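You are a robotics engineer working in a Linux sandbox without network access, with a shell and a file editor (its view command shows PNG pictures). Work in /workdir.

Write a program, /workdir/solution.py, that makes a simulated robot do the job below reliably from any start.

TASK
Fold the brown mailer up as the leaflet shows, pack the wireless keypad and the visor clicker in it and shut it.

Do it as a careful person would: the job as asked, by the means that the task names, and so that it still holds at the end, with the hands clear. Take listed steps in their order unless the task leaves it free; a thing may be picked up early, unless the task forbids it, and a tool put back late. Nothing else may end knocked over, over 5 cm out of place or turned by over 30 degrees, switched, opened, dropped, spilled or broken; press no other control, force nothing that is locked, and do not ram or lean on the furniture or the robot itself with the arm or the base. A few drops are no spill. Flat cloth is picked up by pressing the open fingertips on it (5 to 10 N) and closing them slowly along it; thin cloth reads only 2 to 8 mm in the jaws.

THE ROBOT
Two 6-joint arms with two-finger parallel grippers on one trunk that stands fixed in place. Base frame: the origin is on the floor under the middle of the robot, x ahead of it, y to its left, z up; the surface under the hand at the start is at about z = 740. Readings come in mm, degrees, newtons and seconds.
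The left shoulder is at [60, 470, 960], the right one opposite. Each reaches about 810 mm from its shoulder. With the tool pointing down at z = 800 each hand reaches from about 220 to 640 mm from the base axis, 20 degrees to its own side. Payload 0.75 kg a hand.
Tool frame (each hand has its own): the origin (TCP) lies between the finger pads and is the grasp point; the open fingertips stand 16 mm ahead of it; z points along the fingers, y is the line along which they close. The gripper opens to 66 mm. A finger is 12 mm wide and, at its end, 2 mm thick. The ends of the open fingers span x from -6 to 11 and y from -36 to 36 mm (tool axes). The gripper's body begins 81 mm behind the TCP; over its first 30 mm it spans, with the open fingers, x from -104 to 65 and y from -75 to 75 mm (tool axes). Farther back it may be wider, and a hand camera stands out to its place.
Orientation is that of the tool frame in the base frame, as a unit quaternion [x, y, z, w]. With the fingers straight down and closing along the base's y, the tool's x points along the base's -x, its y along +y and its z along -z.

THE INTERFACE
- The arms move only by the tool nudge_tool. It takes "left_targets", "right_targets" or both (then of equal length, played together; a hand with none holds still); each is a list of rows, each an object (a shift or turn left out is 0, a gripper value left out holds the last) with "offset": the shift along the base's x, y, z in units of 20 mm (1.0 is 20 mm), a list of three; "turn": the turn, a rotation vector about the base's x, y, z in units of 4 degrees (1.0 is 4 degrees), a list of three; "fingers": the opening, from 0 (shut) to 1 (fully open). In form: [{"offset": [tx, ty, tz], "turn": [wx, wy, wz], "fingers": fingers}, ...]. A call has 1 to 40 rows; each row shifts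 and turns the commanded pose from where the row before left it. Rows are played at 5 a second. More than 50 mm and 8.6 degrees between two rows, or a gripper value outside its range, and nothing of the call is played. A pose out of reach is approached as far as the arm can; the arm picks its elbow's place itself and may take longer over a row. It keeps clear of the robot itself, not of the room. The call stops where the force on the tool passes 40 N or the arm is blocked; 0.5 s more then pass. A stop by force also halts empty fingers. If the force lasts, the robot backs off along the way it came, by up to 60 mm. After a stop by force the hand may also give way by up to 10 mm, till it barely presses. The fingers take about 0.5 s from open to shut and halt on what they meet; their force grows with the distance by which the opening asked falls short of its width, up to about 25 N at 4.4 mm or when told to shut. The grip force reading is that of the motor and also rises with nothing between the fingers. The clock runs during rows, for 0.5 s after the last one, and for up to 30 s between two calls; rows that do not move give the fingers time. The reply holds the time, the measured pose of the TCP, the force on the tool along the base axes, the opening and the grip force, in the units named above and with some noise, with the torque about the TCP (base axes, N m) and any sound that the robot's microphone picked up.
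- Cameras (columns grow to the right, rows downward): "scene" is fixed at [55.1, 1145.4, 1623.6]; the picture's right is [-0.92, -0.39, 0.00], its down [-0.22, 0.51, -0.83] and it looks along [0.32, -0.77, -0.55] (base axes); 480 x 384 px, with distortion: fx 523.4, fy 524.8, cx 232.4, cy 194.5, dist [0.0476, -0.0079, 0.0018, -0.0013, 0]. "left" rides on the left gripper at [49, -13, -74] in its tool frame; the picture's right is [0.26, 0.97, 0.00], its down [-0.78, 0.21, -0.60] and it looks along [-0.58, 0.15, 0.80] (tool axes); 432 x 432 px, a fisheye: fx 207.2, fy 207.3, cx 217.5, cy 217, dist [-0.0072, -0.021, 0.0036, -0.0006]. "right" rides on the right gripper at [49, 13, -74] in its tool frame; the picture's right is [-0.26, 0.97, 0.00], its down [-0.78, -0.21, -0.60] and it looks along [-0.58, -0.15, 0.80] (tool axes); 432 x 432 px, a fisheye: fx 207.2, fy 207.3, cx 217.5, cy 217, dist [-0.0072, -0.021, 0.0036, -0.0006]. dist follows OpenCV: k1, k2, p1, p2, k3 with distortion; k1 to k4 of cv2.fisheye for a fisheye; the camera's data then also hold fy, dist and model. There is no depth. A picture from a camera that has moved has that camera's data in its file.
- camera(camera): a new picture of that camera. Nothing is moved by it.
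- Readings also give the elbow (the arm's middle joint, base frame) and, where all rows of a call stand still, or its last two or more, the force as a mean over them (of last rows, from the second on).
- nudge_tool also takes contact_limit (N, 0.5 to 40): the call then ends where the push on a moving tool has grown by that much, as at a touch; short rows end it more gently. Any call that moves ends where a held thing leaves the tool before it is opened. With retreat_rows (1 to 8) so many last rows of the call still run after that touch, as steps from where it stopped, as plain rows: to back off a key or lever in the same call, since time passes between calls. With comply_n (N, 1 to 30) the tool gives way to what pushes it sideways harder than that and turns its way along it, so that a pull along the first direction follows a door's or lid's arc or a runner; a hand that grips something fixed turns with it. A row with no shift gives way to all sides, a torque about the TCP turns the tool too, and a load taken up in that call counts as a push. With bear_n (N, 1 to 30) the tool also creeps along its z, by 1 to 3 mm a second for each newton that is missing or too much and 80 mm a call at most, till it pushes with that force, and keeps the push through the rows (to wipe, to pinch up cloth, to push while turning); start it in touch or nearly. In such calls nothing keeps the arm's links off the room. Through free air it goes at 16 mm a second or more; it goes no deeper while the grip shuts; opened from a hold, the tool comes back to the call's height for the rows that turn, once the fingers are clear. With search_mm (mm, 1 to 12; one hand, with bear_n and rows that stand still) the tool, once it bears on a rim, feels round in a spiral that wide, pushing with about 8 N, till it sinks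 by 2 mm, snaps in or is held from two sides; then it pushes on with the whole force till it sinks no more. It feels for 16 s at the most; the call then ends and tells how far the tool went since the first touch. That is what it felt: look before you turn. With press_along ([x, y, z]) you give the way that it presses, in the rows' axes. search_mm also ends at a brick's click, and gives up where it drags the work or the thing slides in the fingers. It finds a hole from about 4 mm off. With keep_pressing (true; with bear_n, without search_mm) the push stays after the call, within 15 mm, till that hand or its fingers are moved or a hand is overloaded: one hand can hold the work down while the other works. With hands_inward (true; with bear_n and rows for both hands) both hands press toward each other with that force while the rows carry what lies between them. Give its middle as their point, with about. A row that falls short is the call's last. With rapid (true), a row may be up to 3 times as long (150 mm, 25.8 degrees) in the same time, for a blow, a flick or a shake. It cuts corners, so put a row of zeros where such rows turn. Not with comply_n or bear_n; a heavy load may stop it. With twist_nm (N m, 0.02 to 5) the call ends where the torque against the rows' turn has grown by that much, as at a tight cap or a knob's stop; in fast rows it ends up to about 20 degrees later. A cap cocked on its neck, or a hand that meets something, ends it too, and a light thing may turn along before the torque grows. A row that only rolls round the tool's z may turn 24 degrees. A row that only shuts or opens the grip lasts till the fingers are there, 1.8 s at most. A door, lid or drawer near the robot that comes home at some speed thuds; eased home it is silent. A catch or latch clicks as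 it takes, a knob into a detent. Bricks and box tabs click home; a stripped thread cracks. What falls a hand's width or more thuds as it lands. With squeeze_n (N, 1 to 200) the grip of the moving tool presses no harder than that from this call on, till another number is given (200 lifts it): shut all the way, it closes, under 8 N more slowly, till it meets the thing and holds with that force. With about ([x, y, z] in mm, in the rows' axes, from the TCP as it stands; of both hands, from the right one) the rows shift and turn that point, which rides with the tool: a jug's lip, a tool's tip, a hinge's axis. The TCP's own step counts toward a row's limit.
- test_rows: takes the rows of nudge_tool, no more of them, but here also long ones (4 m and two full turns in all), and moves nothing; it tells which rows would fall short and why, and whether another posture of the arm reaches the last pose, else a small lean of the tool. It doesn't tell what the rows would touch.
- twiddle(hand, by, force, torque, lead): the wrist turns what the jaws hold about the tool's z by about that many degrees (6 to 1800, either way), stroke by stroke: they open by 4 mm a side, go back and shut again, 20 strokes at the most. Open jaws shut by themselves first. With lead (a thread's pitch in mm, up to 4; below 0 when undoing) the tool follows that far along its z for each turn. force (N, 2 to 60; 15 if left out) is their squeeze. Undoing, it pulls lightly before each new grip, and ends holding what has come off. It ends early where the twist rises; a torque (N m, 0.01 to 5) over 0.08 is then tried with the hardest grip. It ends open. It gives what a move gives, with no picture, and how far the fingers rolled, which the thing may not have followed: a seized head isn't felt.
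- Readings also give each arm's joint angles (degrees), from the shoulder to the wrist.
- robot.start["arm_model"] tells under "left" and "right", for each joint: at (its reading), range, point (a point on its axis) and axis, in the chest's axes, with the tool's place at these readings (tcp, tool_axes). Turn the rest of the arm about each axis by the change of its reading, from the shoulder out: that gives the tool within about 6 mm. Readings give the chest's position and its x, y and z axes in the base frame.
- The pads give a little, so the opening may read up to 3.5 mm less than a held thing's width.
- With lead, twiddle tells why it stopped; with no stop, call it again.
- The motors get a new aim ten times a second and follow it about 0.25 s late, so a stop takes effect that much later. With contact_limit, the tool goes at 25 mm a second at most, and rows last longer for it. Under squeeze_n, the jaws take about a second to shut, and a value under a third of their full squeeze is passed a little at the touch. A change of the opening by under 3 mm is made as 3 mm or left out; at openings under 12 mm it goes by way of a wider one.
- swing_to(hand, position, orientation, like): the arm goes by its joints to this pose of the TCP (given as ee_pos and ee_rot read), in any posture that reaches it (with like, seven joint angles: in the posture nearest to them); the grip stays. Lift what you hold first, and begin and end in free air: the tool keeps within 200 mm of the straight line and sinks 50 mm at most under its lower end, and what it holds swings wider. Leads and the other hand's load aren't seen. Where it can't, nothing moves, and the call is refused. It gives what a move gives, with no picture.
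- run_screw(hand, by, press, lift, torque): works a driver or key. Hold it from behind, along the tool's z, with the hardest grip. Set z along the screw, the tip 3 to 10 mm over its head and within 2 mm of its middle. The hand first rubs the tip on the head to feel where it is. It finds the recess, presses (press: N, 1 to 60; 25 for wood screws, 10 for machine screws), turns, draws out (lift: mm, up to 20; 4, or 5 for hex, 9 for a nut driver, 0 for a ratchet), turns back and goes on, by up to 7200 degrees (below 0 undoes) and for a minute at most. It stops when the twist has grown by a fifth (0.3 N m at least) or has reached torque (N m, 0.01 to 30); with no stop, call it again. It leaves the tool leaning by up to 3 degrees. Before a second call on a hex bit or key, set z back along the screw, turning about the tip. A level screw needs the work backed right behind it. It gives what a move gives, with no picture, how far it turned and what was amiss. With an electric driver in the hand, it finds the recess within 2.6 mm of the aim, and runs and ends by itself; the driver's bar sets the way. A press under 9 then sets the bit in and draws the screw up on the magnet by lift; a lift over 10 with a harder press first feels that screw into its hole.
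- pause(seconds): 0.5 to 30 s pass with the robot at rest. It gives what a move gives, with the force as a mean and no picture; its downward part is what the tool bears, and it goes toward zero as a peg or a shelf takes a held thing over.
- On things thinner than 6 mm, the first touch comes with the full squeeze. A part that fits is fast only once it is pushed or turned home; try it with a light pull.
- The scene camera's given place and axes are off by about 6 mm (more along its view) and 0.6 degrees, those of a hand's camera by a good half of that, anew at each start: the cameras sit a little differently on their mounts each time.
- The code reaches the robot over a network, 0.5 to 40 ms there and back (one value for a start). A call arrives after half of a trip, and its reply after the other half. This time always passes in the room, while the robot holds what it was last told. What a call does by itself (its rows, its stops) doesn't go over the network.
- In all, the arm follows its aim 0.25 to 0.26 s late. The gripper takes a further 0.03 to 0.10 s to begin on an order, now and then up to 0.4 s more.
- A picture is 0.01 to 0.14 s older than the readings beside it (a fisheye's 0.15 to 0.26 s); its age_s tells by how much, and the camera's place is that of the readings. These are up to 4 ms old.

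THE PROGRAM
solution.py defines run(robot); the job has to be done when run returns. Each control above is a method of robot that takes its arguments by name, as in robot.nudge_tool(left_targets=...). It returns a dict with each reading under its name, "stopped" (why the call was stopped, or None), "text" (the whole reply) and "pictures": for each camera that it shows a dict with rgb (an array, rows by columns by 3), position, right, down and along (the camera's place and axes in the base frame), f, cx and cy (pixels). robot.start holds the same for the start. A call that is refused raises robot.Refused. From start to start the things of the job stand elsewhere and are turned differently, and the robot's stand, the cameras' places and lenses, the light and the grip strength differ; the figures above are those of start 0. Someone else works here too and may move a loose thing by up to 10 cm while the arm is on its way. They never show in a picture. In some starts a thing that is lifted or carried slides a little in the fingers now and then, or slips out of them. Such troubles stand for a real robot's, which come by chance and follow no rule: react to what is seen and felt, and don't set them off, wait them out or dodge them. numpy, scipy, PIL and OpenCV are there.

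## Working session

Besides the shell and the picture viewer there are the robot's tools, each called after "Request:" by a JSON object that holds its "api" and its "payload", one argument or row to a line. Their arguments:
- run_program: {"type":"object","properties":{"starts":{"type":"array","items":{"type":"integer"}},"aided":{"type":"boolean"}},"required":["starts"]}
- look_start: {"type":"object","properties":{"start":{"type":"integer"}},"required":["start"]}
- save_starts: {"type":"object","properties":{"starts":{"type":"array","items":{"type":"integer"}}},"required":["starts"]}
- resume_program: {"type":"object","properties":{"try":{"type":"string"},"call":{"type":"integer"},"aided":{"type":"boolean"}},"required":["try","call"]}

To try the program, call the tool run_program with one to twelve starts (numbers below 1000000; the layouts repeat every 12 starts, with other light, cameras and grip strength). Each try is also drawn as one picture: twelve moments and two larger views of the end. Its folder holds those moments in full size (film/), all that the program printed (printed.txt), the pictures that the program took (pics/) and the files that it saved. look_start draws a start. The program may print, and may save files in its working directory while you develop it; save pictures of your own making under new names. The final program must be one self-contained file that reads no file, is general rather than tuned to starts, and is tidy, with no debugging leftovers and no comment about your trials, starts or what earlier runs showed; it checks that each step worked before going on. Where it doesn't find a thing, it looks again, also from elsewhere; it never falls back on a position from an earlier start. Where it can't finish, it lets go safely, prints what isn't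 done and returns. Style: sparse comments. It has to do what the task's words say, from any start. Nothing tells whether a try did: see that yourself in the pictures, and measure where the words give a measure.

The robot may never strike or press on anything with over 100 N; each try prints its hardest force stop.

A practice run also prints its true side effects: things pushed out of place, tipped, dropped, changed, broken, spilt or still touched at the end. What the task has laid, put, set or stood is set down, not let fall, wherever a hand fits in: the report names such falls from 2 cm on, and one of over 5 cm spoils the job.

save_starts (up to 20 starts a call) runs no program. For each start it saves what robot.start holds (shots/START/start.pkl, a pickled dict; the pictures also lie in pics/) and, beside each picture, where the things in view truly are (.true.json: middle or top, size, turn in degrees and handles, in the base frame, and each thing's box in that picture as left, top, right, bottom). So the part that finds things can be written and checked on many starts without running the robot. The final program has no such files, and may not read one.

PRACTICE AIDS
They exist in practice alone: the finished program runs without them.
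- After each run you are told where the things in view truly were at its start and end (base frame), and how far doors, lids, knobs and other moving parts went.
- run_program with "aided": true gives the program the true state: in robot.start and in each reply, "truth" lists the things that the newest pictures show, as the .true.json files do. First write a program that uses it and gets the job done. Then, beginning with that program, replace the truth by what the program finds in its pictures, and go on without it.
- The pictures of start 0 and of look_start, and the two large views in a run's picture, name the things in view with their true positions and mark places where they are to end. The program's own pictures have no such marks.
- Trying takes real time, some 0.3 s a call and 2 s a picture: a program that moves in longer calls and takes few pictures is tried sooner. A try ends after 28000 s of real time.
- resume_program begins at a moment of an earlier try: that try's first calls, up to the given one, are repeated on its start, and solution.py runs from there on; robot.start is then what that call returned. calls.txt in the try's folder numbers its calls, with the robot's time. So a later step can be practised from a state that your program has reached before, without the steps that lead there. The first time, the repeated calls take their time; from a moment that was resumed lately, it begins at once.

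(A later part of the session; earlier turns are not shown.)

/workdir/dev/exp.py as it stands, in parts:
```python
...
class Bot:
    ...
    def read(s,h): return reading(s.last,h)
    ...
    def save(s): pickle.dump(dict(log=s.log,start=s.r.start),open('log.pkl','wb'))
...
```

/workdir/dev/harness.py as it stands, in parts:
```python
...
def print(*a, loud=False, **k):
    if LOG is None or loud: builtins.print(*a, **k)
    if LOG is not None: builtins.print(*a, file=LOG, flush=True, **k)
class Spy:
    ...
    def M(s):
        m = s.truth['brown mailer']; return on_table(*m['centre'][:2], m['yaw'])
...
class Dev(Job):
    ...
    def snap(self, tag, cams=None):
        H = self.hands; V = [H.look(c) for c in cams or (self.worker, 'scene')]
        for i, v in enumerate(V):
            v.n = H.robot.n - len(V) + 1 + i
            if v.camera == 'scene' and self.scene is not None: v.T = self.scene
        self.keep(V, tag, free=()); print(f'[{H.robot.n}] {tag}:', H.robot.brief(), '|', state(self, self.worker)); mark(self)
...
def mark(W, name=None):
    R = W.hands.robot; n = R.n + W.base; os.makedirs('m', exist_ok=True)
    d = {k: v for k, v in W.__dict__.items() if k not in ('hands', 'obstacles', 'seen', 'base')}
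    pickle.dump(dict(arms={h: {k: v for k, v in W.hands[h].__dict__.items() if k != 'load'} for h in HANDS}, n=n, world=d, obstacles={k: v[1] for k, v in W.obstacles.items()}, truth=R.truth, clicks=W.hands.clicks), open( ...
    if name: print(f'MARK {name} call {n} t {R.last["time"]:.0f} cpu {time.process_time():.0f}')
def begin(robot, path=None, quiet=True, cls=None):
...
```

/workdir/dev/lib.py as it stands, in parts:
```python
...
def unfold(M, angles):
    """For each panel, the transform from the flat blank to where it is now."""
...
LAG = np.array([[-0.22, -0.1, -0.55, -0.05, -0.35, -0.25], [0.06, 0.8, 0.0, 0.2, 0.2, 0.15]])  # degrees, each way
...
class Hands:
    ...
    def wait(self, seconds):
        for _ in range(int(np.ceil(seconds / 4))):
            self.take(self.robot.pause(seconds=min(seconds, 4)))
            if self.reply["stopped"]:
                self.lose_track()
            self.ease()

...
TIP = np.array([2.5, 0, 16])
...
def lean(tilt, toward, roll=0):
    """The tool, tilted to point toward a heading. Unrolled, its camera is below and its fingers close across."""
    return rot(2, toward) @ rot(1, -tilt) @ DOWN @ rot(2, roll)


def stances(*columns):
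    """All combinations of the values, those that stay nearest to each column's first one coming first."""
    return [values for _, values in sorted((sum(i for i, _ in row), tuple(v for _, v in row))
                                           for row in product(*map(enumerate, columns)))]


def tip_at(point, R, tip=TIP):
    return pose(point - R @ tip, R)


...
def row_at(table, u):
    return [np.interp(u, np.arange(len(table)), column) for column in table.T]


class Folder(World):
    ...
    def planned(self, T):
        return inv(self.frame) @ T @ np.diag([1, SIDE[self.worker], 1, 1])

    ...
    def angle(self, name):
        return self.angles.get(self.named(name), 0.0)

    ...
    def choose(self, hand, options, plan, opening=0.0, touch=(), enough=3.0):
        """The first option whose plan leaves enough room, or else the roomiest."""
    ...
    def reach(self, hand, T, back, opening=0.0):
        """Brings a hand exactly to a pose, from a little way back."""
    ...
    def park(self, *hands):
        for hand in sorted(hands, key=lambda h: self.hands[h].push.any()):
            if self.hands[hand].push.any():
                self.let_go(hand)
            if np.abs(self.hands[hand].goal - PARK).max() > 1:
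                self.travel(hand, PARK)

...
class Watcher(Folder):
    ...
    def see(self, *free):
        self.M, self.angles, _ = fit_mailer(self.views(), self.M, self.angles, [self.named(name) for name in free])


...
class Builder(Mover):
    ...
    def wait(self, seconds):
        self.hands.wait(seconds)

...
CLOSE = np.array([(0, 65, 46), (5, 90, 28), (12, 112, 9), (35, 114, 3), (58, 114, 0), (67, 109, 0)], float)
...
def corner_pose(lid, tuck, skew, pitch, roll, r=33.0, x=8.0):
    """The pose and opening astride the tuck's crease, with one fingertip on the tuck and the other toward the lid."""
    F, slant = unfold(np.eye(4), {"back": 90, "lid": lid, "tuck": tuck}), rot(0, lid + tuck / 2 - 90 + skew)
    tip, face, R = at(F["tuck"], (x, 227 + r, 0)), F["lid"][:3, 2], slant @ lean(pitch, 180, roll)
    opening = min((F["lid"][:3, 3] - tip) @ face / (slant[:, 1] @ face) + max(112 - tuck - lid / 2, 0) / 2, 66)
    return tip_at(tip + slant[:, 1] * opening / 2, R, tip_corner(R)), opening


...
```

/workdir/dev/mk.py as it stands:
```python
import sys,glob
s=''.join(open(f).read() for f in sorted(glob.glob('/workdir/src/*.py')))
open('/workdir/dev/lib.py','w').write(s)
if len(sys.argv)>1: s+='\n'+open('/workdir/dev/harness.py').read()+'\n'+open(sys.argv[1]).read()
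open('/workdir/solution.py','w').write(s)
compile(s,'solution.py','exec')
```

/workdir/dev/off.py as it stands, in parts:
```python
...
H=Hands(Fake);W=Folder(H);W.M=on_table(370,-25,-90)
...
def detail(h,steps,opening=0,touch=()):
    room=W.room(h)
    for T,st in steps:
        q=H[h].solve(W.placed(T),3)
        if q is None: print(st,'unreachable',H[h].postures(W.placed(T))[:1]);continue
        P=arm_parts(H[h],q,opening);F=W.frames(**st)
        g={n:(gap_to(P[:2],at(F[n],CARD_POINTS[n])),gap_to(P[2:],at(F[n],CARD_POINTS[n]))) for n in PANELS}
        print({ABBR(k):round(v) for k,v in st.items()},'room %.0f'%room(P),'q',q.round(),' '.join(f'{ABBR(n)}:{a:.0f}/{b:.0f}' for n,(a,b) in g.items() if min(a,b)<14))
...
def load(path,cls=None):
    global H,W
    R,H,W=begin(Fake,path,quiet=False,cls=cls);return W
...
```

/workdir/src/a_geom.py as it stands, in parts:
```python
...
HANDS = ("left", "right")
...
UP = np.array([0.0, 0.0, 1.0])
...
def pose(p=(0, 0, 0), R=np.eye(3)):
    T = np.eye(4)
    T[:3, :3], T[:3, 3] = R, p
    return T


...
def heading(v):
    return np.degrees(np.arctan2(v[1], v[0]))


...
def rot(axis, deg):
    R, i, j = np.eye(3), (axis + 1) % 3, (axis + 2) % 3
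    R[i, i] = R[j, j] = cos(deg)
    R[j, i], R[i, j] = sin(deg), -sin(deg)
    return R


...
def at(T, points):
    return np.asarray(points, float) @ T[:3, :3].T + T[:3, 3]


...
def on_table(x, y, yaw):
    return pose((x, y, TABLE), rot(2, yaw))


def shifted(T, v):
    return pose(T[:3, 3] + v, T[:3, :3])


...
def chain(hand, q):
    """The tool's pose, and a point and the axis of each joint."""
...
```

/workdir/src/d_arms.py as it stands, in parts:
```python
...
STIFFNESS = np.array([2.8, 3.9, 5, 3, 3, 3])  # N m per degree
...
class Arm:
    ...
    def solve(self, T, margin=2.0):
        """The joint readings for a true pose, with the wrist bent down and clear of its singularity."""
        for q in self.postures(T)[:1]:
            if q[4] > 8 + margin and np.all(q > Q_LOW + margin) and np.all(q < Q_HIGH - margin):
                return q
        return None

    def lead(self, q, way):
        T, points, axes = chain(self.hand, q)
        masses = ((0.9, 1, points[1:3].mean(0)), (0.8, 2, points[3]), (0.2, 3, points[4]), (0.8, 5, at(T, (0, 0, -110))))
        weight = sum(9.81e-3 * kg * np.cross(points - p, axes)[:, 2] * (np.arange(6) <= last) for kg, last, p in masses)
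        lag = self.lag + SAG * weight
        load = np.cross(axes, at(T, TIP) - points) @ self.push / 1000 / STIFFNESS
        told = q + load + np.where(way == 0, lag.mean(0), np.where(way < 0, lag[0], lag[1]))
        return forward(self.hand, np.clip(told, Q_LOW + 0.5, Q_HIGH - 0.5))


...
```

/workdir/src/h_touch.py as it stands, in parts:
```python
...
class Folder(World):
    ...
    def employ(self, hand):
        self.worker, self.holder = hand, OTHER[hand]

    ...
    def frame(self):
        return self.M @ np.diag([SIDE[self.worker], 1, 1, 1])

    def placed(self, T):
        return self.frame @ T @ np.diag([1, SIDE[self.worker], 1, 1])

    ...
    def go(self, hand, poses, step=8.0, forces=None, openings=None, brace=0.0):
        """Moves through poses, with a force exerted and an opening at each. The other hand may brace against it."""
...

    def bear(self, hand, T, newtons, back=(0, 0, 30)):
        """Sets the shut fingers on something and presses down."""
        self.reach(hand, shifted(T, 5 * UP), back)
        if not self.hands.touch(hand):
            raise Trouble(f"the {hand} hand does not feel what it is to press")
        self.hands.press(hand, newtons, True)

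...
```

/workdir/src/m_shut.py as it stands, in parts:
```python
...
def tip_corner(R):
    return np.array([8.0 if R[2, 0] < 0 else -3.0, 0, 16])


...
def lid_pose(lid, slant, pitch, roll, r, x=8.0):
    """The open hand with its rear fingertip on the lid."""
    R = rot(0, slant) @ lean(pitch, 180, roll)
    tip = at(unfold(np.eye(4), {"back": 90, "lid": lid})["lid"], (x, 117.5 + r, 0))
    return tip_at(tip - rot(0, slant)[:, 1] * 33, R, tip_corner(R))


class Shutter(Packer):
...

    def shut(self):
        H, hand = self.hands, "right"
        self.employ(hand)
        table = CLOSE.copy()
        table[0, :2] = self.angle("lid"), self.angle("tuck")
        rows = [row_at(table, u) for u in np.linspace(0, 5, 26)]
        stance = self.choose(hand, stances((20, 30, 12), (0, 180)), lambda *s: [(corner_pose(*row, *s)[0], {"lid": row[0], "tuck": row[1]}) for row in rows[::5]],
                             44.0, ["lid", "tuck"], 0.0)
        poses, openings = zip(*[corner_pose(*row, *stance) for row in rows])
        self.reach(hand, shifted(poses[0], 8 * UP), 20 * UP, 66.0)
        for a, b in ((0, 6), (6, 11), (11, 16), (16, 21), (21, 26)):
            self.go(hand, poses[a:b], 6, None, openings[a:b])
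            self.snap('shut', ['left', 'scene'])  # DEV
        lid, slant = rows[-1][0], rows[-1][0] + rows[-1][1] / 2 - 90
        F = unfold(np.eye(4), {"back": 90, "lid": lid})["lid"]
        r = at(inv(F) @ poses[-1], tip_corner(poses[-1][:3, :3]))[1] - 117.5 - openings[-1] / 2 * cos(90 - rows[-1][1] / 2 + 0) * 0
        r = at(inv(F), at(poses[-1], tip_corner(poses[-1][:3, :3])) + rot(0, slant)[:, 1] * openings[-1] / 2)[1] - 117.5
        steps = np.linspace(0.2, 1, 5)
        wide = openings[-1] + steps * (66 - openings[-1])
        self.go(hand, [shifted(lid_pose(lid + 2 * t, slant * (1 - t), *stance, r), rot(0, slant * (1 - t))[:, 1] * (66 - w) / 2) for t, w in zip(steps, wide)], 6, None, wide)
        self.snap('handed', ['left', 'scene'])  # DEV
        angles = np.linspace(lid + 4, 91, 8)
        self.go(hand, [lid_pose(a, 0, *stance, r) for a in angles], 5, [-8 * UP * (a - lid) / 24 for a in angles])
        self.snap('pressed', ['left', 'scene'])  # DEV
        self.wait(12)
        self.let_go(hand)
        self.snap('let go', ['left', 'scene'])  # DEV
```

```bash
cd /workdir; ls runs/059_start12; ls runs/059_start12/m | tail -20; tail -40 runs/059_start12/printed.txt; tail -30 runs/059_start12/forces.txt
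```

```text
calls.txt
film
film.png
forces.txt
m
pics
printed.txt
sees.pkl
solution.py
867.pkl
875.pkl
887.pkl
890.pkl
893.pkl
899.pkl
918.pkl
929.pkl
932.pkl
935.pkl
941.pkl
949.pkl
961.pkl
964.pkl
967.pkl
970.pkl
973.pkl
976.pkl
979.pkl
986.pkl
(array([ 8.9, 30.1, 12. ]), 92, 0, 833) (array([-35.1, -29.8,  11. ]), -92, 0, 833)
[853] tuck: box=402,-35,-95 | unseen ['tuck'] 
  tuck grip 1.8
[867] twisted: box=402,-36,-95 lid=3 tuck=117 | r tip [ 49.4  34.4 163.5] aim [ 47.   33.1 158.5] F [ 2.7 -1.9  4.6] w 1.8
[875] tuck: lid=2 tuck=65  
  choose right (0, 10, 0) 1.8
[887] wing: back=91 front=90 lid=6 Rwing=44 | r tip [104.9  27.1 111.3] aim [106.6  26.6 110.2] F [-1.1  8.1 -5. ] w 0.0
[890] wing: lid=4 Rwing=99 | r tip [ 74.8  16.4 111.3] aim [ 73.5  14.3 109.9] F [ 0.3  5.6 -3.6] w 0.0
[893] wing: back=89 lid=-3 Rwing=153 | r tip [ 47.1  38.5 109.9] aim [ 41.3  34.2 110.4] F [-0.5  1.6 -3.8] w 0.0
[899] wing: lid=-1 Rwing=90  
[918] run: box=406,-35,-94 lid=0 tuck=106  
  choose left (-10, 0, 0) 7.4
[929] wing: box=405,-35,-94 Lwing=52 | l tip [105.9  25.6 107. ] aim [106.7  29.  111.2] F [ 0.1  9.2 -0.5] w 0.0
[932] wing: Lwing=101 | l tip [ 71.6  13.2 107.6] aim [ 73.4  16.6 111.3] F [-1.8  6.9 -3.7] w 0.0
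[935] wing: Lwing=162 | l tip [ 40.1  39.4 114.6] aim [ 41.1  37.  111.1] F [ 5.5 -6.7  2.7] w 0.0
[941] wing: box=405,-36,-94 Lwing=97 | unseen ['lid'] 
[949] run: tuck=68  
MARK wings call 949 t 1458 cpu 17
[961] shut: back=90 lid=1 tuck=71 | r tip [ -2.3  40.  185.4] aim [  2.8  36.8 167.3] F [-11.   11.5   2.5] w 45.0
[964] shut: lid=5 tuck=74 | r tip [ -2.5  27.9 179.4] aim [  2.8  23.5 150.2] F [-7.9  9.   4.7] w 35.4
[967] shut: back=91 lid=20 tuck=79 | r tip [ -3.4  -1.2 166. ] aim [  2.8  -6.2 128.2] F [-2.5  3.6  9. ] w 35.4
[970] shut: box=440,-39,-94 lid=66 tuck=70 | r tip [ -2.3 -29.2 101.6] aim [  2.8 -25.8  97.9] F [-2.1 -0.8  5.4] w 38.2
[973] shut: box=441,-39,-94 lid=71 | r tip [ -0.7 -35.1  88.2] aim [  2.8 -31.7  84.7] F [-2.4  0.6  4.7] w 41.6
[976] handed: box=451,-41,-92 lid=61 tuck=75 | r tip [  8.6 -55.   93. ] aim [  2.8 -47.4  93.2] F [ 7.  -5.8  0.8] w 65.8
[979] pressed: box=456,-40,-93 lid=68 tuck=84 | r tip [  6.3 -57.4  56.9] aim [  2.8 -53.   64.5] F [-0.8  0.5  4.5] w 65.8
[986] let go: box=457,-40,-93 lid=46 tuck=76 | r tip [ 10.4 -65.3  92.7] aim [  7.5 -59.2  79. ] F [ 1.7 -1.7 -4.1] w 66.0
Traceback (most recent call last):
  File "solution.py", line 2092, in run
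    W.shut(); W.park('right'); W.wait(20); W.see()
              ~~~~~~^^^^^^^^^
  File "solution.py", line 970, in park
    self.travel(hand, PARK)
    ~~~~~~~~~~~^^^^^^^^^^^^
  File "solution.py", line 840, in travel
    raise Trouble(f"the {hand} hand finds no free way")
<run_path>.Trouble: the right hand finds no free way
933 1417 nudge l [449.7  16.6 863.4] F [-6.2  6.   2.7] 9 w 0.0 | [376.5 -61.1 758.5] F [ 1.3  1.7 14.6] 15 w 0.0 wing>go>run>send>play
936 1422 pause  [450.5  16.1 863.4] F [-4.7  5.4  1.6] 7 w 0.0 | [376.5 -61.2 758.5] F [ 0.8  1.6 14.4] 15 w 0.0 <module>>run>wing>wait>wait
937 1426 pause  [450.9  15.8 863.3] F [-3.2  4.5  1.8] 6 w 0.0 | [376.5 -61.3 758.3] F [ 1.3  1.7 14.1] 14 w 0.0 <module>>run>wing>wait>wait
938 1430 nudge l [442.6 100.6 857.3] F [ 6.8 -4.5 -5. ] 10 w 0.0 | [376.5 -61.3 758.3] F [ 2.2  2.1 14.6] 15 w 0.0 wing>go>run>send>play
942 1433 nudge l [ 423.6  301.8 1001.3] F [ 0.2 -0.3 -3.7] 4 w 0.0 | [376.5 -61.4 758.3] F [ 0.9  1.1 14.9] 15 w 0.0 park>travel>run>send>play
943 1434 nudge r [ 423.5  302.7 1002.7] F [-0.5 -0.9 -4.3] 4 w 0.0 | [375.7 -61.7 764.3] F [-4.3 -5.7  0.5] 7 w 0.0 park>let_go>press>send>play
944 1436 nudge r [ 423.9  302.6 1003.5] F [ 0.4  0.4 -3.2] 3 w 0.0 | [374.3 -64.8 790.2] F [ 3.8  6.6 -3.2] 8 w 0.0 move>follow>run>send>play
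945 1451 nudge r [ 424.6  302.7 1007.2] F [ 1.4 -1.2 -1.7] 3 w 0.0 | [ 411.7 -239.3 1011.1] F [6.3 5.3 2.4] 9 w 0.0 park>travel>run>send>play
946 1458 nudge r [ 424.7  303.  1008.4] F [ 2.3 -0.9 -0.1] 2 w 0.0 | [ 424.4 -298.6 1006.4] F [ 0.9 -0.4  3.1] 3 w 0.0 park>travel>run>send>play
950 1460 nudge r [ 424.7  303.  1008.7] F [ 2.1 -1.1 -0.7] 2 w 0.0 | [ 424.  -298.1 1004.2] F [1.4 0.6 2.8] 3 w 66.0 shut>reach>grip>send>play
951 1464 nudge r [ 424.6  303.  1009. ] F [ 1.9 -1.  -0.9] 2 w 0.0 | [454.7 -44.5 957.7] F [-11.4 -11.3  -3.9] 17 w 66.0 reach>travel>run>send>play
952 1465 nudge r [ 424.6  303.  1009.1] F [ 1.8 -0.5 -0.7] 2 w 0.0 | [461.6 -37.8 941.8] F [13.3 12.1  2.2] 18 w 66.0 move>follow>run>send>play
953 1466 nudge r [ 424.6  303.  1009.2] F [ 1.8 -0.6 -1. ] 2 w 0.0 | [461.6 -37.  946. ] F [ 3.6  2.8 -2.5] 5 w 66.0 shut>reach>settle>send>play
954 1467 nudge r [ 424.6  303.  1009.3] F [ 0.8 -0.3 -0.4] 1 w 0.0 | [460.4 -36.7 950.1] F [-1.7 -2.  -4.1] 5 w 66.0 shut>reach>settle>send>play
955 1468 nudge r [ 424.6  303.  1009.4] F [ 2.  -0.1 -0.3] 2 w 0.0 | [461.9 -37.8 951.7] F [ 4.7  4.7 -1.7] 7 w 66.0 shut>reach>settle>send>play
956 1468 nudge r [ 424.6  303.  1009.5] F [ 1.4 -1.2 -1. ] 2 w 0.0 | [461.7 -36.4 954.9] F [13.4 11.3  2.8] 18 w 66.0 shut>reach>settle>send>play
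957 1469 nudge r [ 424.7  303.3 1009.8] F [ 0.8 -1.8  0.2] 2 w 0.0 | [461.5 -36.7 954.5] F [13.  12.7  2.4] 18 w 66.0 shut>reach>settle>send>play
958 1470 nudge r [ 424.7  303.3 1009.9] F [ 2.  -1.4  0. ] 2 w 0.0 | [458.2 -39.  952.3] F [5.7 5.3 2.8] 8 w 66.0 shut>reach>settle>send>play
959 1473 nudge r [ 424.7  303.3 1010.1] F [ 1.5 -1.  -0.4] 2 w 0.0 | [445.  -36.7 930.8] F [12.3 10.1  2.5] 16 w 45.0 shut>go>run>send>play
962 1475 nudge r [ 424.7  303.3 1010.3] F [ 1.6 -0.6 -0.7] 2 w 0.0 | [432.5 -36.1 924.6] F [9.6 7.2 4.7] 13 w 35.4 shut>go>run>send>play
965 1478 nudge r [ 424.6  303.3 1010.4] F [ 1.3 -0.2 -0.2] 1 w 0.0 | [397.8 -30.2 916.5] F [3.8 2.2 9. ] 10 w 35.4 shut>go>run>send>play
968 1481 nudge r [ 424.6  303.4 1010.6] F [ 1.5 -0.3 -0.5] 2 w 0.0 | [361.7 -21.4 856.1] F [-0.6  2.2  5.4] 6 w 38.2 shut>go>run>send>play
971 1482 nudge r [ 424.7  303.4 1010.7] F [0.8 0.3 0. ] 1 w 0.0 | [352.5 -19.7 843.2] F [0.8 2.3 4.7] 5 w 41.6 shut>go>run>send>play
974 1485 nudge r [ 424.7  303.5 1010.8] F [ 0.8 -0.7 -0.1] 1 w 0.0 | [345.4 -38.9 842.8] F [-6.3 -6.5  0.8] 9 w 65.8 shut>go>run>send>play
977 1488 nudge r [ 424.7  303.6 1010.9] F [ 1.1 -0.9 -0.7] 2 w 0.0 | [341.4 -35.8 806.9] F [0.6 0.8 4.5] 5 w 65.8 shut>go>run>send>play
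980 1492 pause  [ 424.8  303.7 1011.2] F [ 1.1 -0.8  0.4] 1 w 0.0 | [340.6 -36.1 805.5] F [-0.4  0.   3.7] 4 w 65.8 <module>>run>shut>wait>wait
981 1497 pause  [ 424.8  303.7 1011.4] F [ 0.7 -0.5 -1.1] 1 w 0.0 | [339.9 -36.6 804.5] F [-0.4  0.1  3.8] 4 w 65.8 <module>>run>shut>wait>wait
982 1501 pause  [ 424.8  303.8 1011.6] F [ 0.9 -1.2  0.2] 2 w 0.0 | [339.6 -36.8 804.1] F [-1.4 -0.7  4.1] 4 w 65.8 <module>>run>shut>wait>wait
983 1502 nudge r [ 424.8  303.8 1011.6] F [ 0.1 -0.4  0.4] 1 w 0.0 | [334.9 -39.4 803.9] F [ 0.6  1.1 -3.2] 3 w 66.0 shut>let_go>press>send>play
984 1504 nudge r [ 424.8  303.8 1011.7] F [ 0.5 -0.6 -0.1] 1 w 0.0 | [335.  -40.3 842.3] F [-1.8 -1.6 -4.1] 5 w 66.0 move>follow>run>send>play
```

```bash
cd /workdir; ls runs/059_start12/pics | tail -30; python3 - <<'E'
import glob
from PIL import Image,ImageDraw
fs=sorted(glob.glob('/workdir/runs/059_start12/pics/*'+'.png'))
fs=[f for f in fs if 'scene' in f][-9:]
S=Image.new('RGB',(480*3,384*3))
for k,f in enumerate(fs):
    i=Image.open(f).convert('RGB');ImageDraw.Draw(i).text((3,3),f.split('/')[-1],fill=(255,255,0));S.paste(i,(480*(k%3),384*(k//3)))
S.save('/workdir/v/a.png')
E
```

```text
952_left.json
952_left.png
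953_right.json
953_right.png
954_scene.json
954_scene.png
971_left.json
971_left.png
972_right.json
972_right.png
973_scene.json
973_scene.png
983_left.json
983_left.png
984_scene.json
984_scene.png
986_left.json
986_left.png
987_scene.json
987_scene.png
989_left.json
989_left.png
990_scene.json
990_scene.png
994_left.json
994_left.png
995_right.json
995_right.png
996_scene.json
996_scene.png
```

View /workdir/v/a.png

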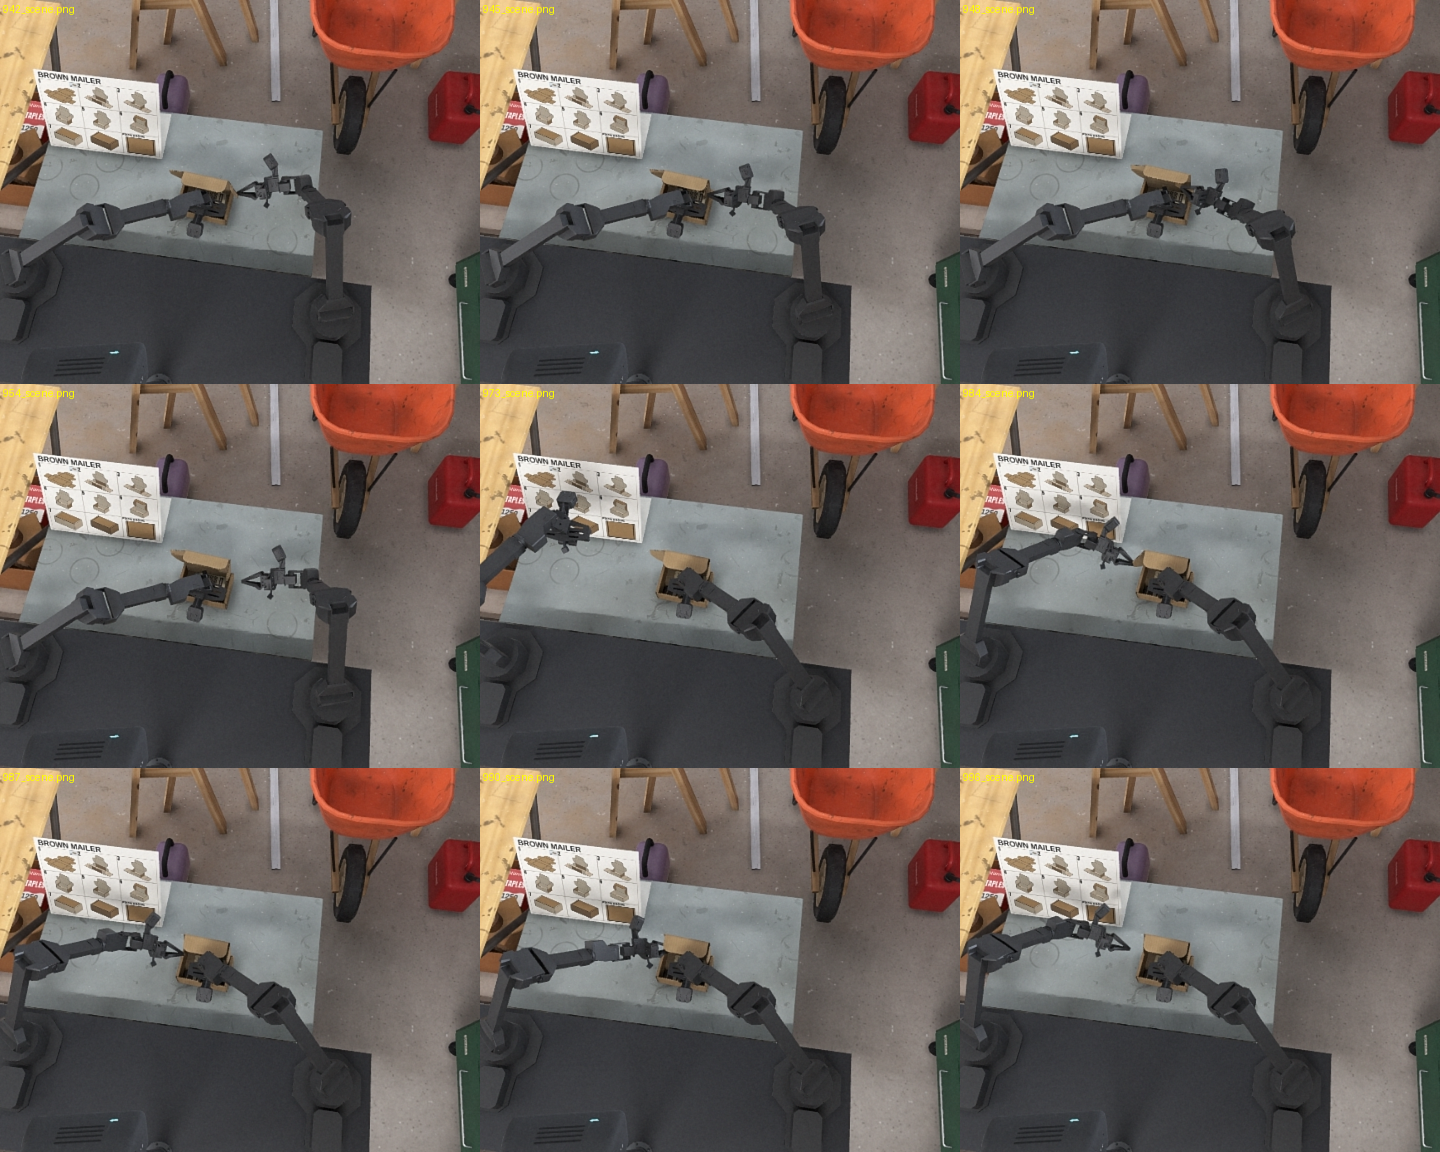

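```bash
cd /workdir; python3 - <<'E'
import re
s=open('src/h_touch.py').read()
s=s.replace('''    def bear(self, hand, T, newtons''','''    def trace(self, hand, poses, openings=None, most=12.0):
        """Moves through poses one by one, pushing as hard as it takes to keep up with them."""
        arm = self.hands[hand]
        force = self.frame[:3, :3].T @ arm.push
        for i, T in enumerate(poses):
            for _ in range(3):
                self.go(hand, [T], 12, [force], openings and [openings[i]])
                miss = at(arm.target, TIP) - at(arm.T, TIP)
                force = force + 0.7 * self.frame[:3, :3].T @ arm.stiffness() @ miss
                force *= min(1, most / (norm(force) + 1e-9))
                if norm(miss) < 3.5:
                    break
            print('   trace', i, _, self.frame[:3, :3].T @ miss, force)  # DEV

    def bear(self, hand, T, newtons''')
open('src/h_touch.py','w').write(s)
s=open('src/d_arms.py').read()
s=s.replace('''    def lead(self, q, way):''','''    def stiffness(self):
        """Newtons per millimetre at the fingertips."""
        T, points, axes = chain(self.hand, self.goal)
        levers = np.cross(axes, at(T, TIP) - points)
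        return inv(np.radians(levers.T / STIFFNESS) @ levers / 1000 + 0.3 * np.eye(3))

    def lead(self, q, way):''')
open('src/d_arms.py','w').write(s)
E
cat > dev/t1.py <<'E'
exec(open('/workdir/dev/off.py').read())
W=load('/workdir/runs/059_start12/m/949.pkl')
print(W.M[:2,3],heading(W.M[:,0]),W.angles)
W.M=on_table(335,-30,-92)
W.employ('right')
table=CLOSE.copy()
for pitch in (10,20,30,40):
  for roll in (0,180):
    print(pitch,roll)
    detail('right',[(corner_pose(*row,pitch,roll)[0],{'lid':row[0],'tuck':row[1]}) for row in table],44)
H['right'].goal=H['right'].solve(W.placed(corner_pose(*table[0],20,0)[0]));print(np.round(H['right'].stiffness(),2).tolist())
E
python3 dev/mk.py; timeout 100 python3 dev/t1.py
```

```text
/workdir
[406.5 -35.7] -94.32720439741045 {'left outer': 89.6, 'left top': 93.6, 'left front ear': 89.5, 'left back ear': 89.5, 'front': 89.6, 'back': 89.1, 'right outer': 89.6, 'right front ear': 89.5, 'right back ear': 89.5, 'right top': 93.0, 'right inner': 86.4, 'right wing': 90.1, 'lid': -0.3, 'tuck': 68.4, 'left inner': 85.7, 'left wing': 97.2}
10 0
{'lid': 0, 'tuck': 65} room 30 q [ 50.  42.  50.  10.  87. -37.] tuck:3/30
{'lid': 5, 'tuck': 90} room 30 q [ 51.  40.  58.  10.  82. -37.] lid:7/30 tuck:2/30
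{'lid': 12, 'tuck': 112} room 30 q [ 52.  39.  62.  11.  79. -38.] lid:3/30 tuck:6/30
{'lid': 35, 'tuck': 114} room 30 q [ 61.  29.  83.  -5.  56. -27.] lid:4/30 tuck:5/30
{'lid': 58, 'tuck': 114} room 30 q [ 71.  28.  97. -37.  41.   3.] lid:2/30 tuck:5/30
{'lid': 67, 'tuck': 109} room 6 q [ 75.  29. 100. -50.  40.  17.] front:10/30 lid:2/30 tuck:3/30
10 180
{'lid': 0, 'tuck': 65} room 30 q [ 49.  41.  52.  10.  86. 142.] tuck:3/30
{'lid': 5, 'tuck': 90} room 30 q [ 50.  39.  60.  10.  81. 142.] lid:7/30 tuck:2/30
{'lid': 12, 'tuck': 112} room 30 q [ 51.  38.  64.  11.  78. 142.] lid:3/30 tuck:6/30
{'lid': 35, 'tuck': 114} room 30 q [ 60.  29.  85.  -5.  55. 152.] lid:4/30 tuck:5/30
{'lid': np.float64(58.0), 'tuck': np.float64(114.0)} unreachable [array([  70.8,   27. ,   98.4,  -36.9,   40.1, -177.1])]
{'lid': 67, 'tuck': 109} room 6 q [  74.   29.  101.  -51.   39. -163.] front:10/30 lid:2/30 tuck:3/30
20 0
{'lid': 0, 'tuck': 65} room 30 q [ 47.  35.  64.  17.  74. -43.] tuck:3/30
{'lid': 5, 'tuck': 90} room 30 q [ 48.  34.  70.  18.  70. -44.] lid:7/30 tuck:2/30
{'lid': 12, 'tuck': 112} room 30 q [ 49.  33.  75.  19.  67. -45.] lid:3/30 tuck:6/30
{'lid': 35, 'tuck': 114} room 30 q [ 58.  25.  93.   4.  43. -36.] lid:4/30 tuck:5/30
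{'lid': 58, 'tuck': 114} room 24 q [ 69.  24. 106. -40.  26.   5.] lid:2/30 tuck:5/30
{'lid': 67, 'tuck': 109} room 7 q [ 72.  25. 109. -62.  26.  27.] front:10/30 lid:2/30 tuck:3/30
20 180
{'lid': 0, 'tuck': 65} room 30 q [ 47.  34.  66.  17.  73. 136.] tuck:3/30
{'lid': 5, 'tuck': 90} room 30 q [ 48.  33.  72.  18.  69. 136.] lid:7/30 tuck:2/30
{'lid': 12, 'tuck': 112} room 30 q [ 49.  33.  76.  19.  66. 135.] lid:3/30 tuck:6/30
{'lid': 35, 'tuck': 114} room 30 q [ 58.  24.  94.   4.  42. 144.] lid:4/30 tuck:5/30
{'lid': np.float64(58.0), 'tuck': np.float64(114.0)} unreachable [array([  68.6,   23.1,  107.3,  -40.6,   25. , -174.4])]
{'lid': 67, 'tuck': 109} room 7 q [  72.   25.  110.  -64.   25. -151.] front:10/30 lid:2/30 tuck:3/30
30 0
{'lid': 0, 'tuck': 65} room 30 q [ 44.  30.  76.  27.  63. -52.] tuck:3/30
{'lid': 5, 'tuck': 90} room 30 q [ 46.  29.  81.  28.  59. -53.] lid:7/30 tuck:3/30
{'lid': 12, 'tuck': 112} room 30 q [ 47.  29.  85.  30.  56. -55.] lid:3/30 tuck:6/30
{'lid': 35, 'tuck': 114} room 30 q [ 56.  21. 102.  19.  31. -51.] lid:4/30 tuck:5/30
{'lid': np.float64(58.0), 'tuck': np.float64(114.0)} unreachable [array([ 66.1,  21. , 113.9, -51.5,  10.3,  14.8])]
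{'lid': 67, 'tuck': 109} room 7 q [ 70.  23. 117. -96.  14.  59.] front:10/30 lid:3/30 tuck:4/30
30 180
{'lid': 0, 'tuck': 65} room 30 q [ 44.  30.  77.  27.  62. 127.] tuck:3/30
{'lid': 5, 'tuck': 90} room 30 q [ 45.  29.  82.  28.  59. 126.] lid:7/30 tuck:3/30
{'lid': 12, 'tuck': 112} room 30 q [ 46.  29.  86.  30.  56. 125.] lid:3/30 tuck:6/30
{'lid': 35, 'tuck': 114} room 30 q [ 55.  21. 103.  20.  31. 127.] lid:4/30 tuck:5/30
{'lid': np.float64(58.0), 'tuck': np.float64(114.0)} unreachable [array([  65.7,   20.9,  114.8,  -53.7,    9.6, -163.2])]
{'lid': 67, 'tuck': 109} room 6 q [  69.   23.  118. -100.   14. -118.] front:10/30 lid:3/30 tuck:4/30
40 0
{'lid': 0, 'tuck': 65} room 30 q [ 42.  27.  86.  40.  55. -64.] tuck:2/30
{'lid': 5, 'tuck': 90} room 30 q [ 43.  26.  90.  42.  51. -66.] lid:7/30 tuck:2/30
{'lid': 12, 'tuck': 112} room 30 q [ 44.  26.  94.  45.  49. -69.] lid:3/25 tuck:6/28
{'lid': 35, 'tuck': 114} room 30 q [ 53.  20. 109.  48.  25. -81.] lid:4/23 tuck:5/27
{'lid': np.float64(58.0), 'tuck': np.float64(114.0)} unreachable [array([ 62.7,  20.5, 120.2, 170.1,   6.6, 150.7])]
{'lid': 67, 'tuck': 109} room 7 q [  66.   23.  123. -163.   16.  123.] front:9/30 lid:3/23 tuck:4/27
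40 180
{'lid': 0, 'tuck': 65} room 30 q [ 42.  27.  87.  40.  54. 115.] tuck:2/30
{'lid': 5, 'tuck': 90} room 30 q [ 43.  26.  91.  42.  51. 113.] lid:7/30 tuck:2/30
{'lid': 12, 'tuck': 112} room 30 q [ 44.  26.  95.  45.  49. 110.] lid:3/26 tuck:6/28
{'lid': 35, 'tuck': 114} room 30 q [ 52.  20. 110.  50.  24.  97.] lid:4/25 tuck:5/27
{'lid': np.float64(58.0), 'tuck': np.float64(114.0)} unreachable [array([ 62.2,  20.6, 120.9, 167.8,   7.4, -27.4])]
{'lid': 67, 'tuck': 109} room 5 q [  66.   23.  123. -166.   16.  -55.] front:10/30 lid:3/25 tuck:4/27
[[0.75, 0.47, -0.18], [0.47, 1.08, -0.25], [-0.18, -0.25, 0.57]]
```

```bash
cd /workdir; python3 - <<'E'
s=open('src/m_shut.py').read()
i=s.index('    def shut(self):')
s=s[:i]+'''    def shut(self):
        H, hand = self.hands, "right"
        self.employ(hand)
        table = CLOSE.copy()
        table[0, :2] = self.angle("lid"), self.angle("tuck")
        rows = [row_at(table, u) for u in np.linspace(0, 5, 21)]
        stance = self.choose(hand, stances((15, 8, 24), (0, 180)), lambda *s: [(corner_pose(*row, *s)[0], {"lid": row[0], "tuck": row[1]}) for row in rows[::4]],
                             44.0, ["lid", "tuck"], 0.0)
        poses, openings = zip(*[corner_pose(*row, *stance) for row in rows])
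        self.reach(hand, shifted(poses[0], 8 * UP), 20 * UP, openings[0])
        for a, b in ((0, 5), (5, 9), (9, 13), (13, 17), (17, 21)):
            self.trace(hand, poses[a:b], openings[a:b])
            self.snap('shut', ['left', 'scene'])  # DEV
        lid, slant = rows[-1][0], rows[-1][0] + rows[-1][1] / 2 - 90
        F = unfold(np.eye(4), {"back": 90, "lid": lid})["lid"]
        r = at(inv(F), at(poses[-1], tip_corner(poses[-1][:3, :3])) + rot(0, slant)[:, 1] * openings[-1] / 2)[1] - 117.5
        steps = np.linspace(0.2, 1, 5)
        wide = list(openings[-1] + steps * (66 - openings[-1]))
        self.trace(hand, [shifted(lid_pose(lid + 2 * t, slant * (1 - t), *stance, r), rot(0, slant * (1 - t))[:, 1] * (66 - w) / 2) for t, w in zip(steps, wide)], wide)
        self.snap('handed', ['left', 'scene'])  # DEV
        self.trace(hand, [lid_pose(a, 0, *stance, r) for a in np.linspace(lid + 4, 91, 6)])
        self.snap('pressed', ['left', 'scene'])  # DEV
        self.wait(12)
        self.snap('waited', ['left', 'scene'])  # DEV
        self.go(hand, [shifted(self.planned(H[hand].target), 70 * UP)])
        self.snap('let go', ['left', 'scene'])  # DEV
'''
open('src/m_shut.py','w').write(s)
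E
cat > dev/e11.py <<'E'
def run(robot):
    R,H,W=begin(robot,'/workdir/runs/059_start12/m/949.pkl',quiet=False)
    for h in HANDS: H[h].lag=LAG.copy()
    W.employ('right')
    P=lambda y,z: tip_at(np.array([10.,y,z]),lean(20,120,180))
    W.reach('right',P(-40,42),(0,-10,50)); W.go('right',[P(-113,42)],6); W.go('right',[P(-105,44),P(-115,110)])
    W.M=W.M@pose((0,-61,0)); W.park('right'); W.see(); mark(W,'near')
    for h in HANDS: H[h].lag=LAG.copy()
    W.shut(); W.wait(20); W.snap('later',['left','right','scene'])
E
python3 dev/mk.py dev/e11.py; cat > dev/t1.py <<'E'
exec(open('/workdir/dev/off.py').read())
W=load('/workdir/runs/059_start12/m/949.pkl')
W.employ('right')
P=lambda y,z: tip_at(np.array([10.,y,z]),lean(20,120,180))
detail('right',[(P(-40,42),{}),(P(-50,92),{})],0)
W.M=W.M@pose((0,-61,0));detail('right',[(P(-52,42),{})],0)
E
timeout 100 python3 dev/t1.py
```

```text
/workdir
{} room 19 q [  61.   36.   92.  -24.   36. -130.] front:-5/30 Rwing:30/13
{} room 30 q [  62.   30.   91.  -22.   43. -132.] 
{} room -0 q [  70.   32.   99.  -29.   35. -117.] front:-5/30
```

```bash
cd /workdir; cat > dev/t1.py <<'E'
exec(open('/workdir/dev/off.py').read())
W=load('/workdir/runs/059_start12/m/949.pkl')
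W.employ('right')
P=lambda y,z: tip_at(np.array([25.,y,z]),lean(20,160,90))
detail('right',[(P(-36,48),{}),(P(-40,92),{}),(P(-46,48),{})],0)
W.M=W.M@pose((0,-61,0));detail('right',[(P(-46,48),{}),(P(-40,100),{})],0)
E
timeout 100 python3 dev/t1.py
```

```text
/workdir
{} room 27 q [53. 33. 96.  4. 31. 71.] front:4/30 lid:30/2 tuck:30/3 Rwing:30/1
{} room 30 q [54. 28. 96.  2. 37. 73.] 
{} room 27 q [54. 32. 98.  3. 30. 72.] front:-3/30 lid:30/5 tuck:30/6 Rwing:30/2
{} room 27 q [ 61.  28. 106.  -1.  26.  82.] front:-3/30 lid:30/5 tuck:30/6 Rwing:30/2
{} room 30 q [ 61.  22. 104.  -1.  34.  83.] 
```

```bash
cd /workdir; cat > dev/t1.py <<'E'
exec(open('/workdir/dev/off.py').read())
W=load('/workdir/runs/059_start12/m/949.pkl')
W.employ('right')
P=lambda y,z: tip_at(np.array([22.,y,z]),lean(15,120,180))
detail('right',[(P(-32,52),{}),(P(-36,92),{}),(P(-43,52),{})],0)
W.M=W.M@pose((0,-58,0));detail('right',[(P(-43,52),{}),(P(-40,100),{})],0)
E
timeout 100 python3 dev/t1.py
cat > dev/e11.py <<'E'
def run(robot):
    R,H,W=begin(robot,'/workdir/runs/059_start12/m/949.pkl',quiet=False)
    for h in HANDS: H[h].lag=LAG.copy()
    W.employ('right')
    P=lambda y,z: tip_at(np.array([10.,y,z]),lean(15,120,180))
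    W.reach('right',P(-32,52),(0,-4,40)); W.go('right',[P(-101,52)],6); W.go('right',[P(-93,54),P(-98,110)])
    W.M=W.M@pose((0,-58,0)); W.park('right'); W.see(); mark(W,'near')
    for h in HANDS: H[h].lag=LAG.copy()
    W.shut(); W.wait(20); W.snap('later',['left','right','scene'])
E
python3 dev/mk.py dev/e11.py
```

```text
/workdir
{} room 30 q [  59.   36.   89.  -17.   43. -139.] front:8/30 Rwing:30/7
{} room 30 q [  59.   31.   88.  -16.   48. -140.] tuck:26/2
{} room 30 q [  60.   35.   91.  -17.   42. -137.] front:-1/30
{} room 22 q [  66.   31.   97.  -20.   40. -128.] front:-1/30
{} room 30 q [  66.   26.   95.  -18.   47. -131.] tuck:25/8
```

Request:
{"api": "resume_program", "payload": {
  "try": "059_start12",
  "call": 949,
  "aided": true
}}

```text
start 12: the program ran to its end; ended at 1596 s after 106 calls; force stops 0; side effects: none; picture: runs/060_start12/film.png
truly, at the start (base frame, mm): brown mailer middle [348.0, 23.0, 741.0], turned -118.0 degrees; wireless keypad middle [548.0, -341.0, 749.0], turned 74.0 degrees; brown mailer inside top [352.0, 21.0, 743.0], turned -118.0 degrees; visor clicker middle [426.0, 338.0, 748.0], turned -137.0 degrees; brown mailer left outer wall middle [404.0, 128.0, 741.0], turned to -0.0 degrees (shut 90.0, open 0.0); brown mailer left wall top middle [420.0, 158.0, 741.0], turned to 0.0 degrees (shut 90.0, open 0.0); brown mailer left inner wall middle [435.0, 188.0, 741.0], turned to 0.0 degrees (shut 90.0, open 0.0); brown mailer left front ear middle [324.0, 160.0, 741.0], turned to -0.0 degrees (shut 90.0, open 0.0); brown mailer left back ear middle [475.0, 80.0, 741.0], turned to 0.0 degrees (shut 90.0, open 0.0); brown mailer front wall middle [272.0, 64.0, 741.0], turned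 to 0.0 degrees (shut 90.0, open 0.0); brown mailer back wall middle [425.0, -18.0, 741.0], turned to -0.0 degrees (shut 90.0, open 0.0); brown mailer left lid wing middle [548.0, 30.0, 741.0], turned to 0.0 degrees (shut 90.0, open 0.0); brown mailer lid middle [500.0, -58.0, 741.0], turned to -0.0 degrees (shut 90.0, open 0.0); brown mailer right outer wall middle [292.0, -82.0, 741.0], turned to -0.0 degrees (shut 90.0, open 0.0); brown mailer right front ear middle [221.0, -34.0, 741.0], turned to -0.0 degrees (shut 90.0, open 0.0); brown mailer right back ear middle [372.0, -114.0, 741.0], turned to 0.0 degrees (shut 90.0, open 0.0)
truly, at the end (base frame, mm): brown mailer middle [353.0, -34.0, 741.0], turned -100.0 degrees; brown mailer inside top [357.0, -35.0, 743.0], turned -100.0 degrees; visor clicker middle [330.0, 3.0, 751.0], turned 165.0 degrees; brown mailer tuck flap middle [297.0, -24.0, 857.0], turned to 62.2 degrees (shut 90.0, open 0.0); brown mailer lid middle [364.0, -36.0, 835.0], turned to 51.9 degrees (shut 90.0, open 0.0); brown mailer right lid wing middle [336.0, -109.0, 818.0], turned to 89.8 degrees (shut 90.0, open 0.0); brown mailer left lid wing middle [363.0, 39.0, 818.0], turned to 97.1 degrees (shut 90.0, open 0.0); brown mailer front wall middle [297.0, -24.0, 772.0], turned to 90.3 degrees (shut 90.0, open 0.0); brown mailer right wall top middle [338.0, -118.0, 802.0], turned to 92.8 degrees (shut 90.0, open 0.0); brown mailer left wall top middle [368.0, 50.0, 802.0], turned to 93.5 degrees (shut 90.0, open 0.0); brown mailer right front ear middle [307.0, -112.0, 771.0], turned to 89.5 degrees (shut 90.0, open 0.0); brown mailer right inner wall middle [338.0, -114.0, 772.0], turned to 86.5 degrees (shut 90.0, open 0.0);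 brown mailer right outer wall middle [337.0, -121.0, 772.0], turned to 89.6 degrees (shut 90.0, open 0.0); brown mailer left outer wall middle [368.0, 53.0, 772.0], turned to 89.6 degrees (shut 90.0, open 0.0); brown mailer back wall middle [408.0, -44.0, 772.0], turned to 91.2 degrees (shut 90.0, open 0.0); mailer leaflet middle [654.0, 365.0, 873.0], turned -90.0 degrees
truly, parts that move: brown mailer left outer wall turns from 90 (shut) to 0 (open) degrees: -0 at the start, -0 to 89.6 on the way, 89.6 at the end; brown mailer left wall top turns from 90 (shut) to 0 (open) degrees: 0 at the start, 0 to 93.8 on the way, 93.5 at the end; brown mailer left inner wall turns from 90 (shut) to 0 (open) degrees: 0 at the start, 0 to 85.8 on the way, 85.8 at the end; brown mailer left front ear turns from 90 (shut) to 0 (open) degrees: -0 at the start, -0 to 89.5 on the way, 89.5 at the end; brown mailer left back ear turns from 90 (shut) to 0 (open) degrees: 0 at the start, 0 to 0 on the way, 0 at the end; brown mailer front wall turns from 90 (shut) to 0 (open) degrees: 0 at the start, 0 to 90.3 on the way, 90.3 at the end; brown mailer back wall turns from 90 (shut) to 0 (open) degrees: -0 at the start, -0 to 91.3 on the way, 91.2 at the end; brown mailer left lid wing turns from 90 (shut) to 0 (open) degrees: 0 at the start, 0 to 163.3 on the way, 97.1 at the end
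7.2 167.6] aim [  2.7  36.7 166.8] F [-7.6  6.   3.1] w 45.5
   trace 0 0 [-0.6  0.5  2.2] [ 1.4 -0.2 -9.4]
   trace 1 0 [-0.4 -0.8 -0.1] [ 1.3 -0.4 -9.5]
   trace 2 0 [ 0.5  0.5 -0.3] [ 1.5 -0.3 -9.5]
   trace 3 0 [-0.3  2.   2.2] [ 1.3  0.4 -8.8]
[991] shut: back=91 Lwing=96 lid=11 tuck=120 | r tip [  3.   21.4 147.5] aim [  2.7  23.4 149.7] F [-2.1  2.   6.6] w 33.5
   trace 0 0 [-1.5 -0.4  0.9] [ 0.6 -0.2 -9.4]
   trace 1 0 [-0.3 -1.5 -2. ] [  0.2  -0.5 -10.3]
   trace 2 0 [ 0.2 -0.1 -2.6] [ -0.3  -0.3 -11.4]
   trace 3 0 [ 0.5  2.  -2.7] [ -1.1   0.8 -11.9]
[997] shut: box=348,-37,-100 lid=28 tuck=124 | r tip [  2.2  -8.2 130.5] aim [  2.7  -6.2 127.7] F [-6.3  3.8  5.1] w 35.6
   trace 0 0 [ 0.3  3.  -1.5] [ -1.2   1.1 -11.9]
   trace 1 0 [ 0.3  3.1 -1.5] [ -2.    2.4 -11.6]
   trace 2 2 [-0.9  2.1  2.2] [-3.1  6.  -9.9]
   trace 3 1 [-1.7 -2.4  0.3] [-5.2  4.3 -9.9]
[1006] shut: box=353,-40,-99 lid=54 tuck=128 | r tip [  4.4 -23.2  97.2] aim [  2.7 -25.6  97.5] F [-1.  -0.4  6.2] w 37.2
   trace 0 0 [-1.4 -2.8 -1. ] [ -5.1   4.1 -10.1]
   trace 1 0 [-1.4 -2.   0.2] [ -5.6   3.5 -10. ]
   trace 2 0 [-0.6 -1.6 -0.1] [ -5.6   2.9 -10. ]
   trace 3 2 [-4.6  0.9  1.1] [-9.2  3.9 -6.7]
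[1014] shut: box=351,-43,-99 lid=66 tuck=120 | r tip [  7.3 -32.4  83.3] aim [  2.7 -31.5  84.3] F [ 3.5 -0.6  3.2] w 39.8
   trace 0 2 [  9.4  -1.1 -11.2] [  4.   -0.8 -11.3]
   trace 1 2 [-0.7 -1.8 -8.1] [ -4.3   0.9 -11.2]
   trace 2 2 [ 1.7 -3.  -9.9] [ -4.4  -0.  -11.2]
   trace 3 0 [ 1.1  1.4 -2.4] [ -4.2   0.6 -11.2]
   trace 4 0 [ 0.1 -1.5 -2.2] [ -4.3   0.2 -11.2]
[1027] handed: box=353,-36,-100 front=89 lid=65 tuck=76 | r tip [  2.6 -45.9  95. ] aim [  2.7 -47.4  92.7] F [ 6.1 -2.5  1.8] w 66.0
   trace 0 0 [-0.4 -0.3  0.6] [ -4.3   0.5 -11. ]
   trace 1 0 [-0.5 -0.1  0.7] [ -4.4   0.4 -10.8]
   trace 2 0 [-0.7  0.5  0. ] [ -5.    0.7 -10.9]
   trace 3 0 [-0.1 -0.4 -2.6] [ -5.2   0.8 -10.8]
   trace 4 2 [ 1.3 -0.9 -7.6] [ -5.    1.1 -10.8]
   trace 5 2 [  3.   -2.  -12.4] [ -4.2   0.9 -11.2]
[1039] pressed: box=354,-34,-100 front=90 Lwing=99 lid=81 tuck=73 | r tip [ -0.3 -51.   76.5] aim [  2.7 -53.   64.1] F [ 2.   0.8 19.3] w 65.8
[1044] waited: Lwing=116 lid=84 tuck=62 | r tip [ -0.1 -52.5  72.1] aim [  2.7 -53.   64.1] F [-0.8  1.2 11.7] w 66.0
[1047] let go: box=353,-34,-100 Lwing=97 lid=52 | r tip [ -1.8 -53.5 147.7] aim [  2.7 -53.  134.1] F [ 0.7 -1.3 -4.8] w 66.0
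[1055] later:  | r tip [ -4.3 -52.4 155.2] aim [  2.7 -53.  134.1] F [-2.5  1.  -1.6] w 66.0
```

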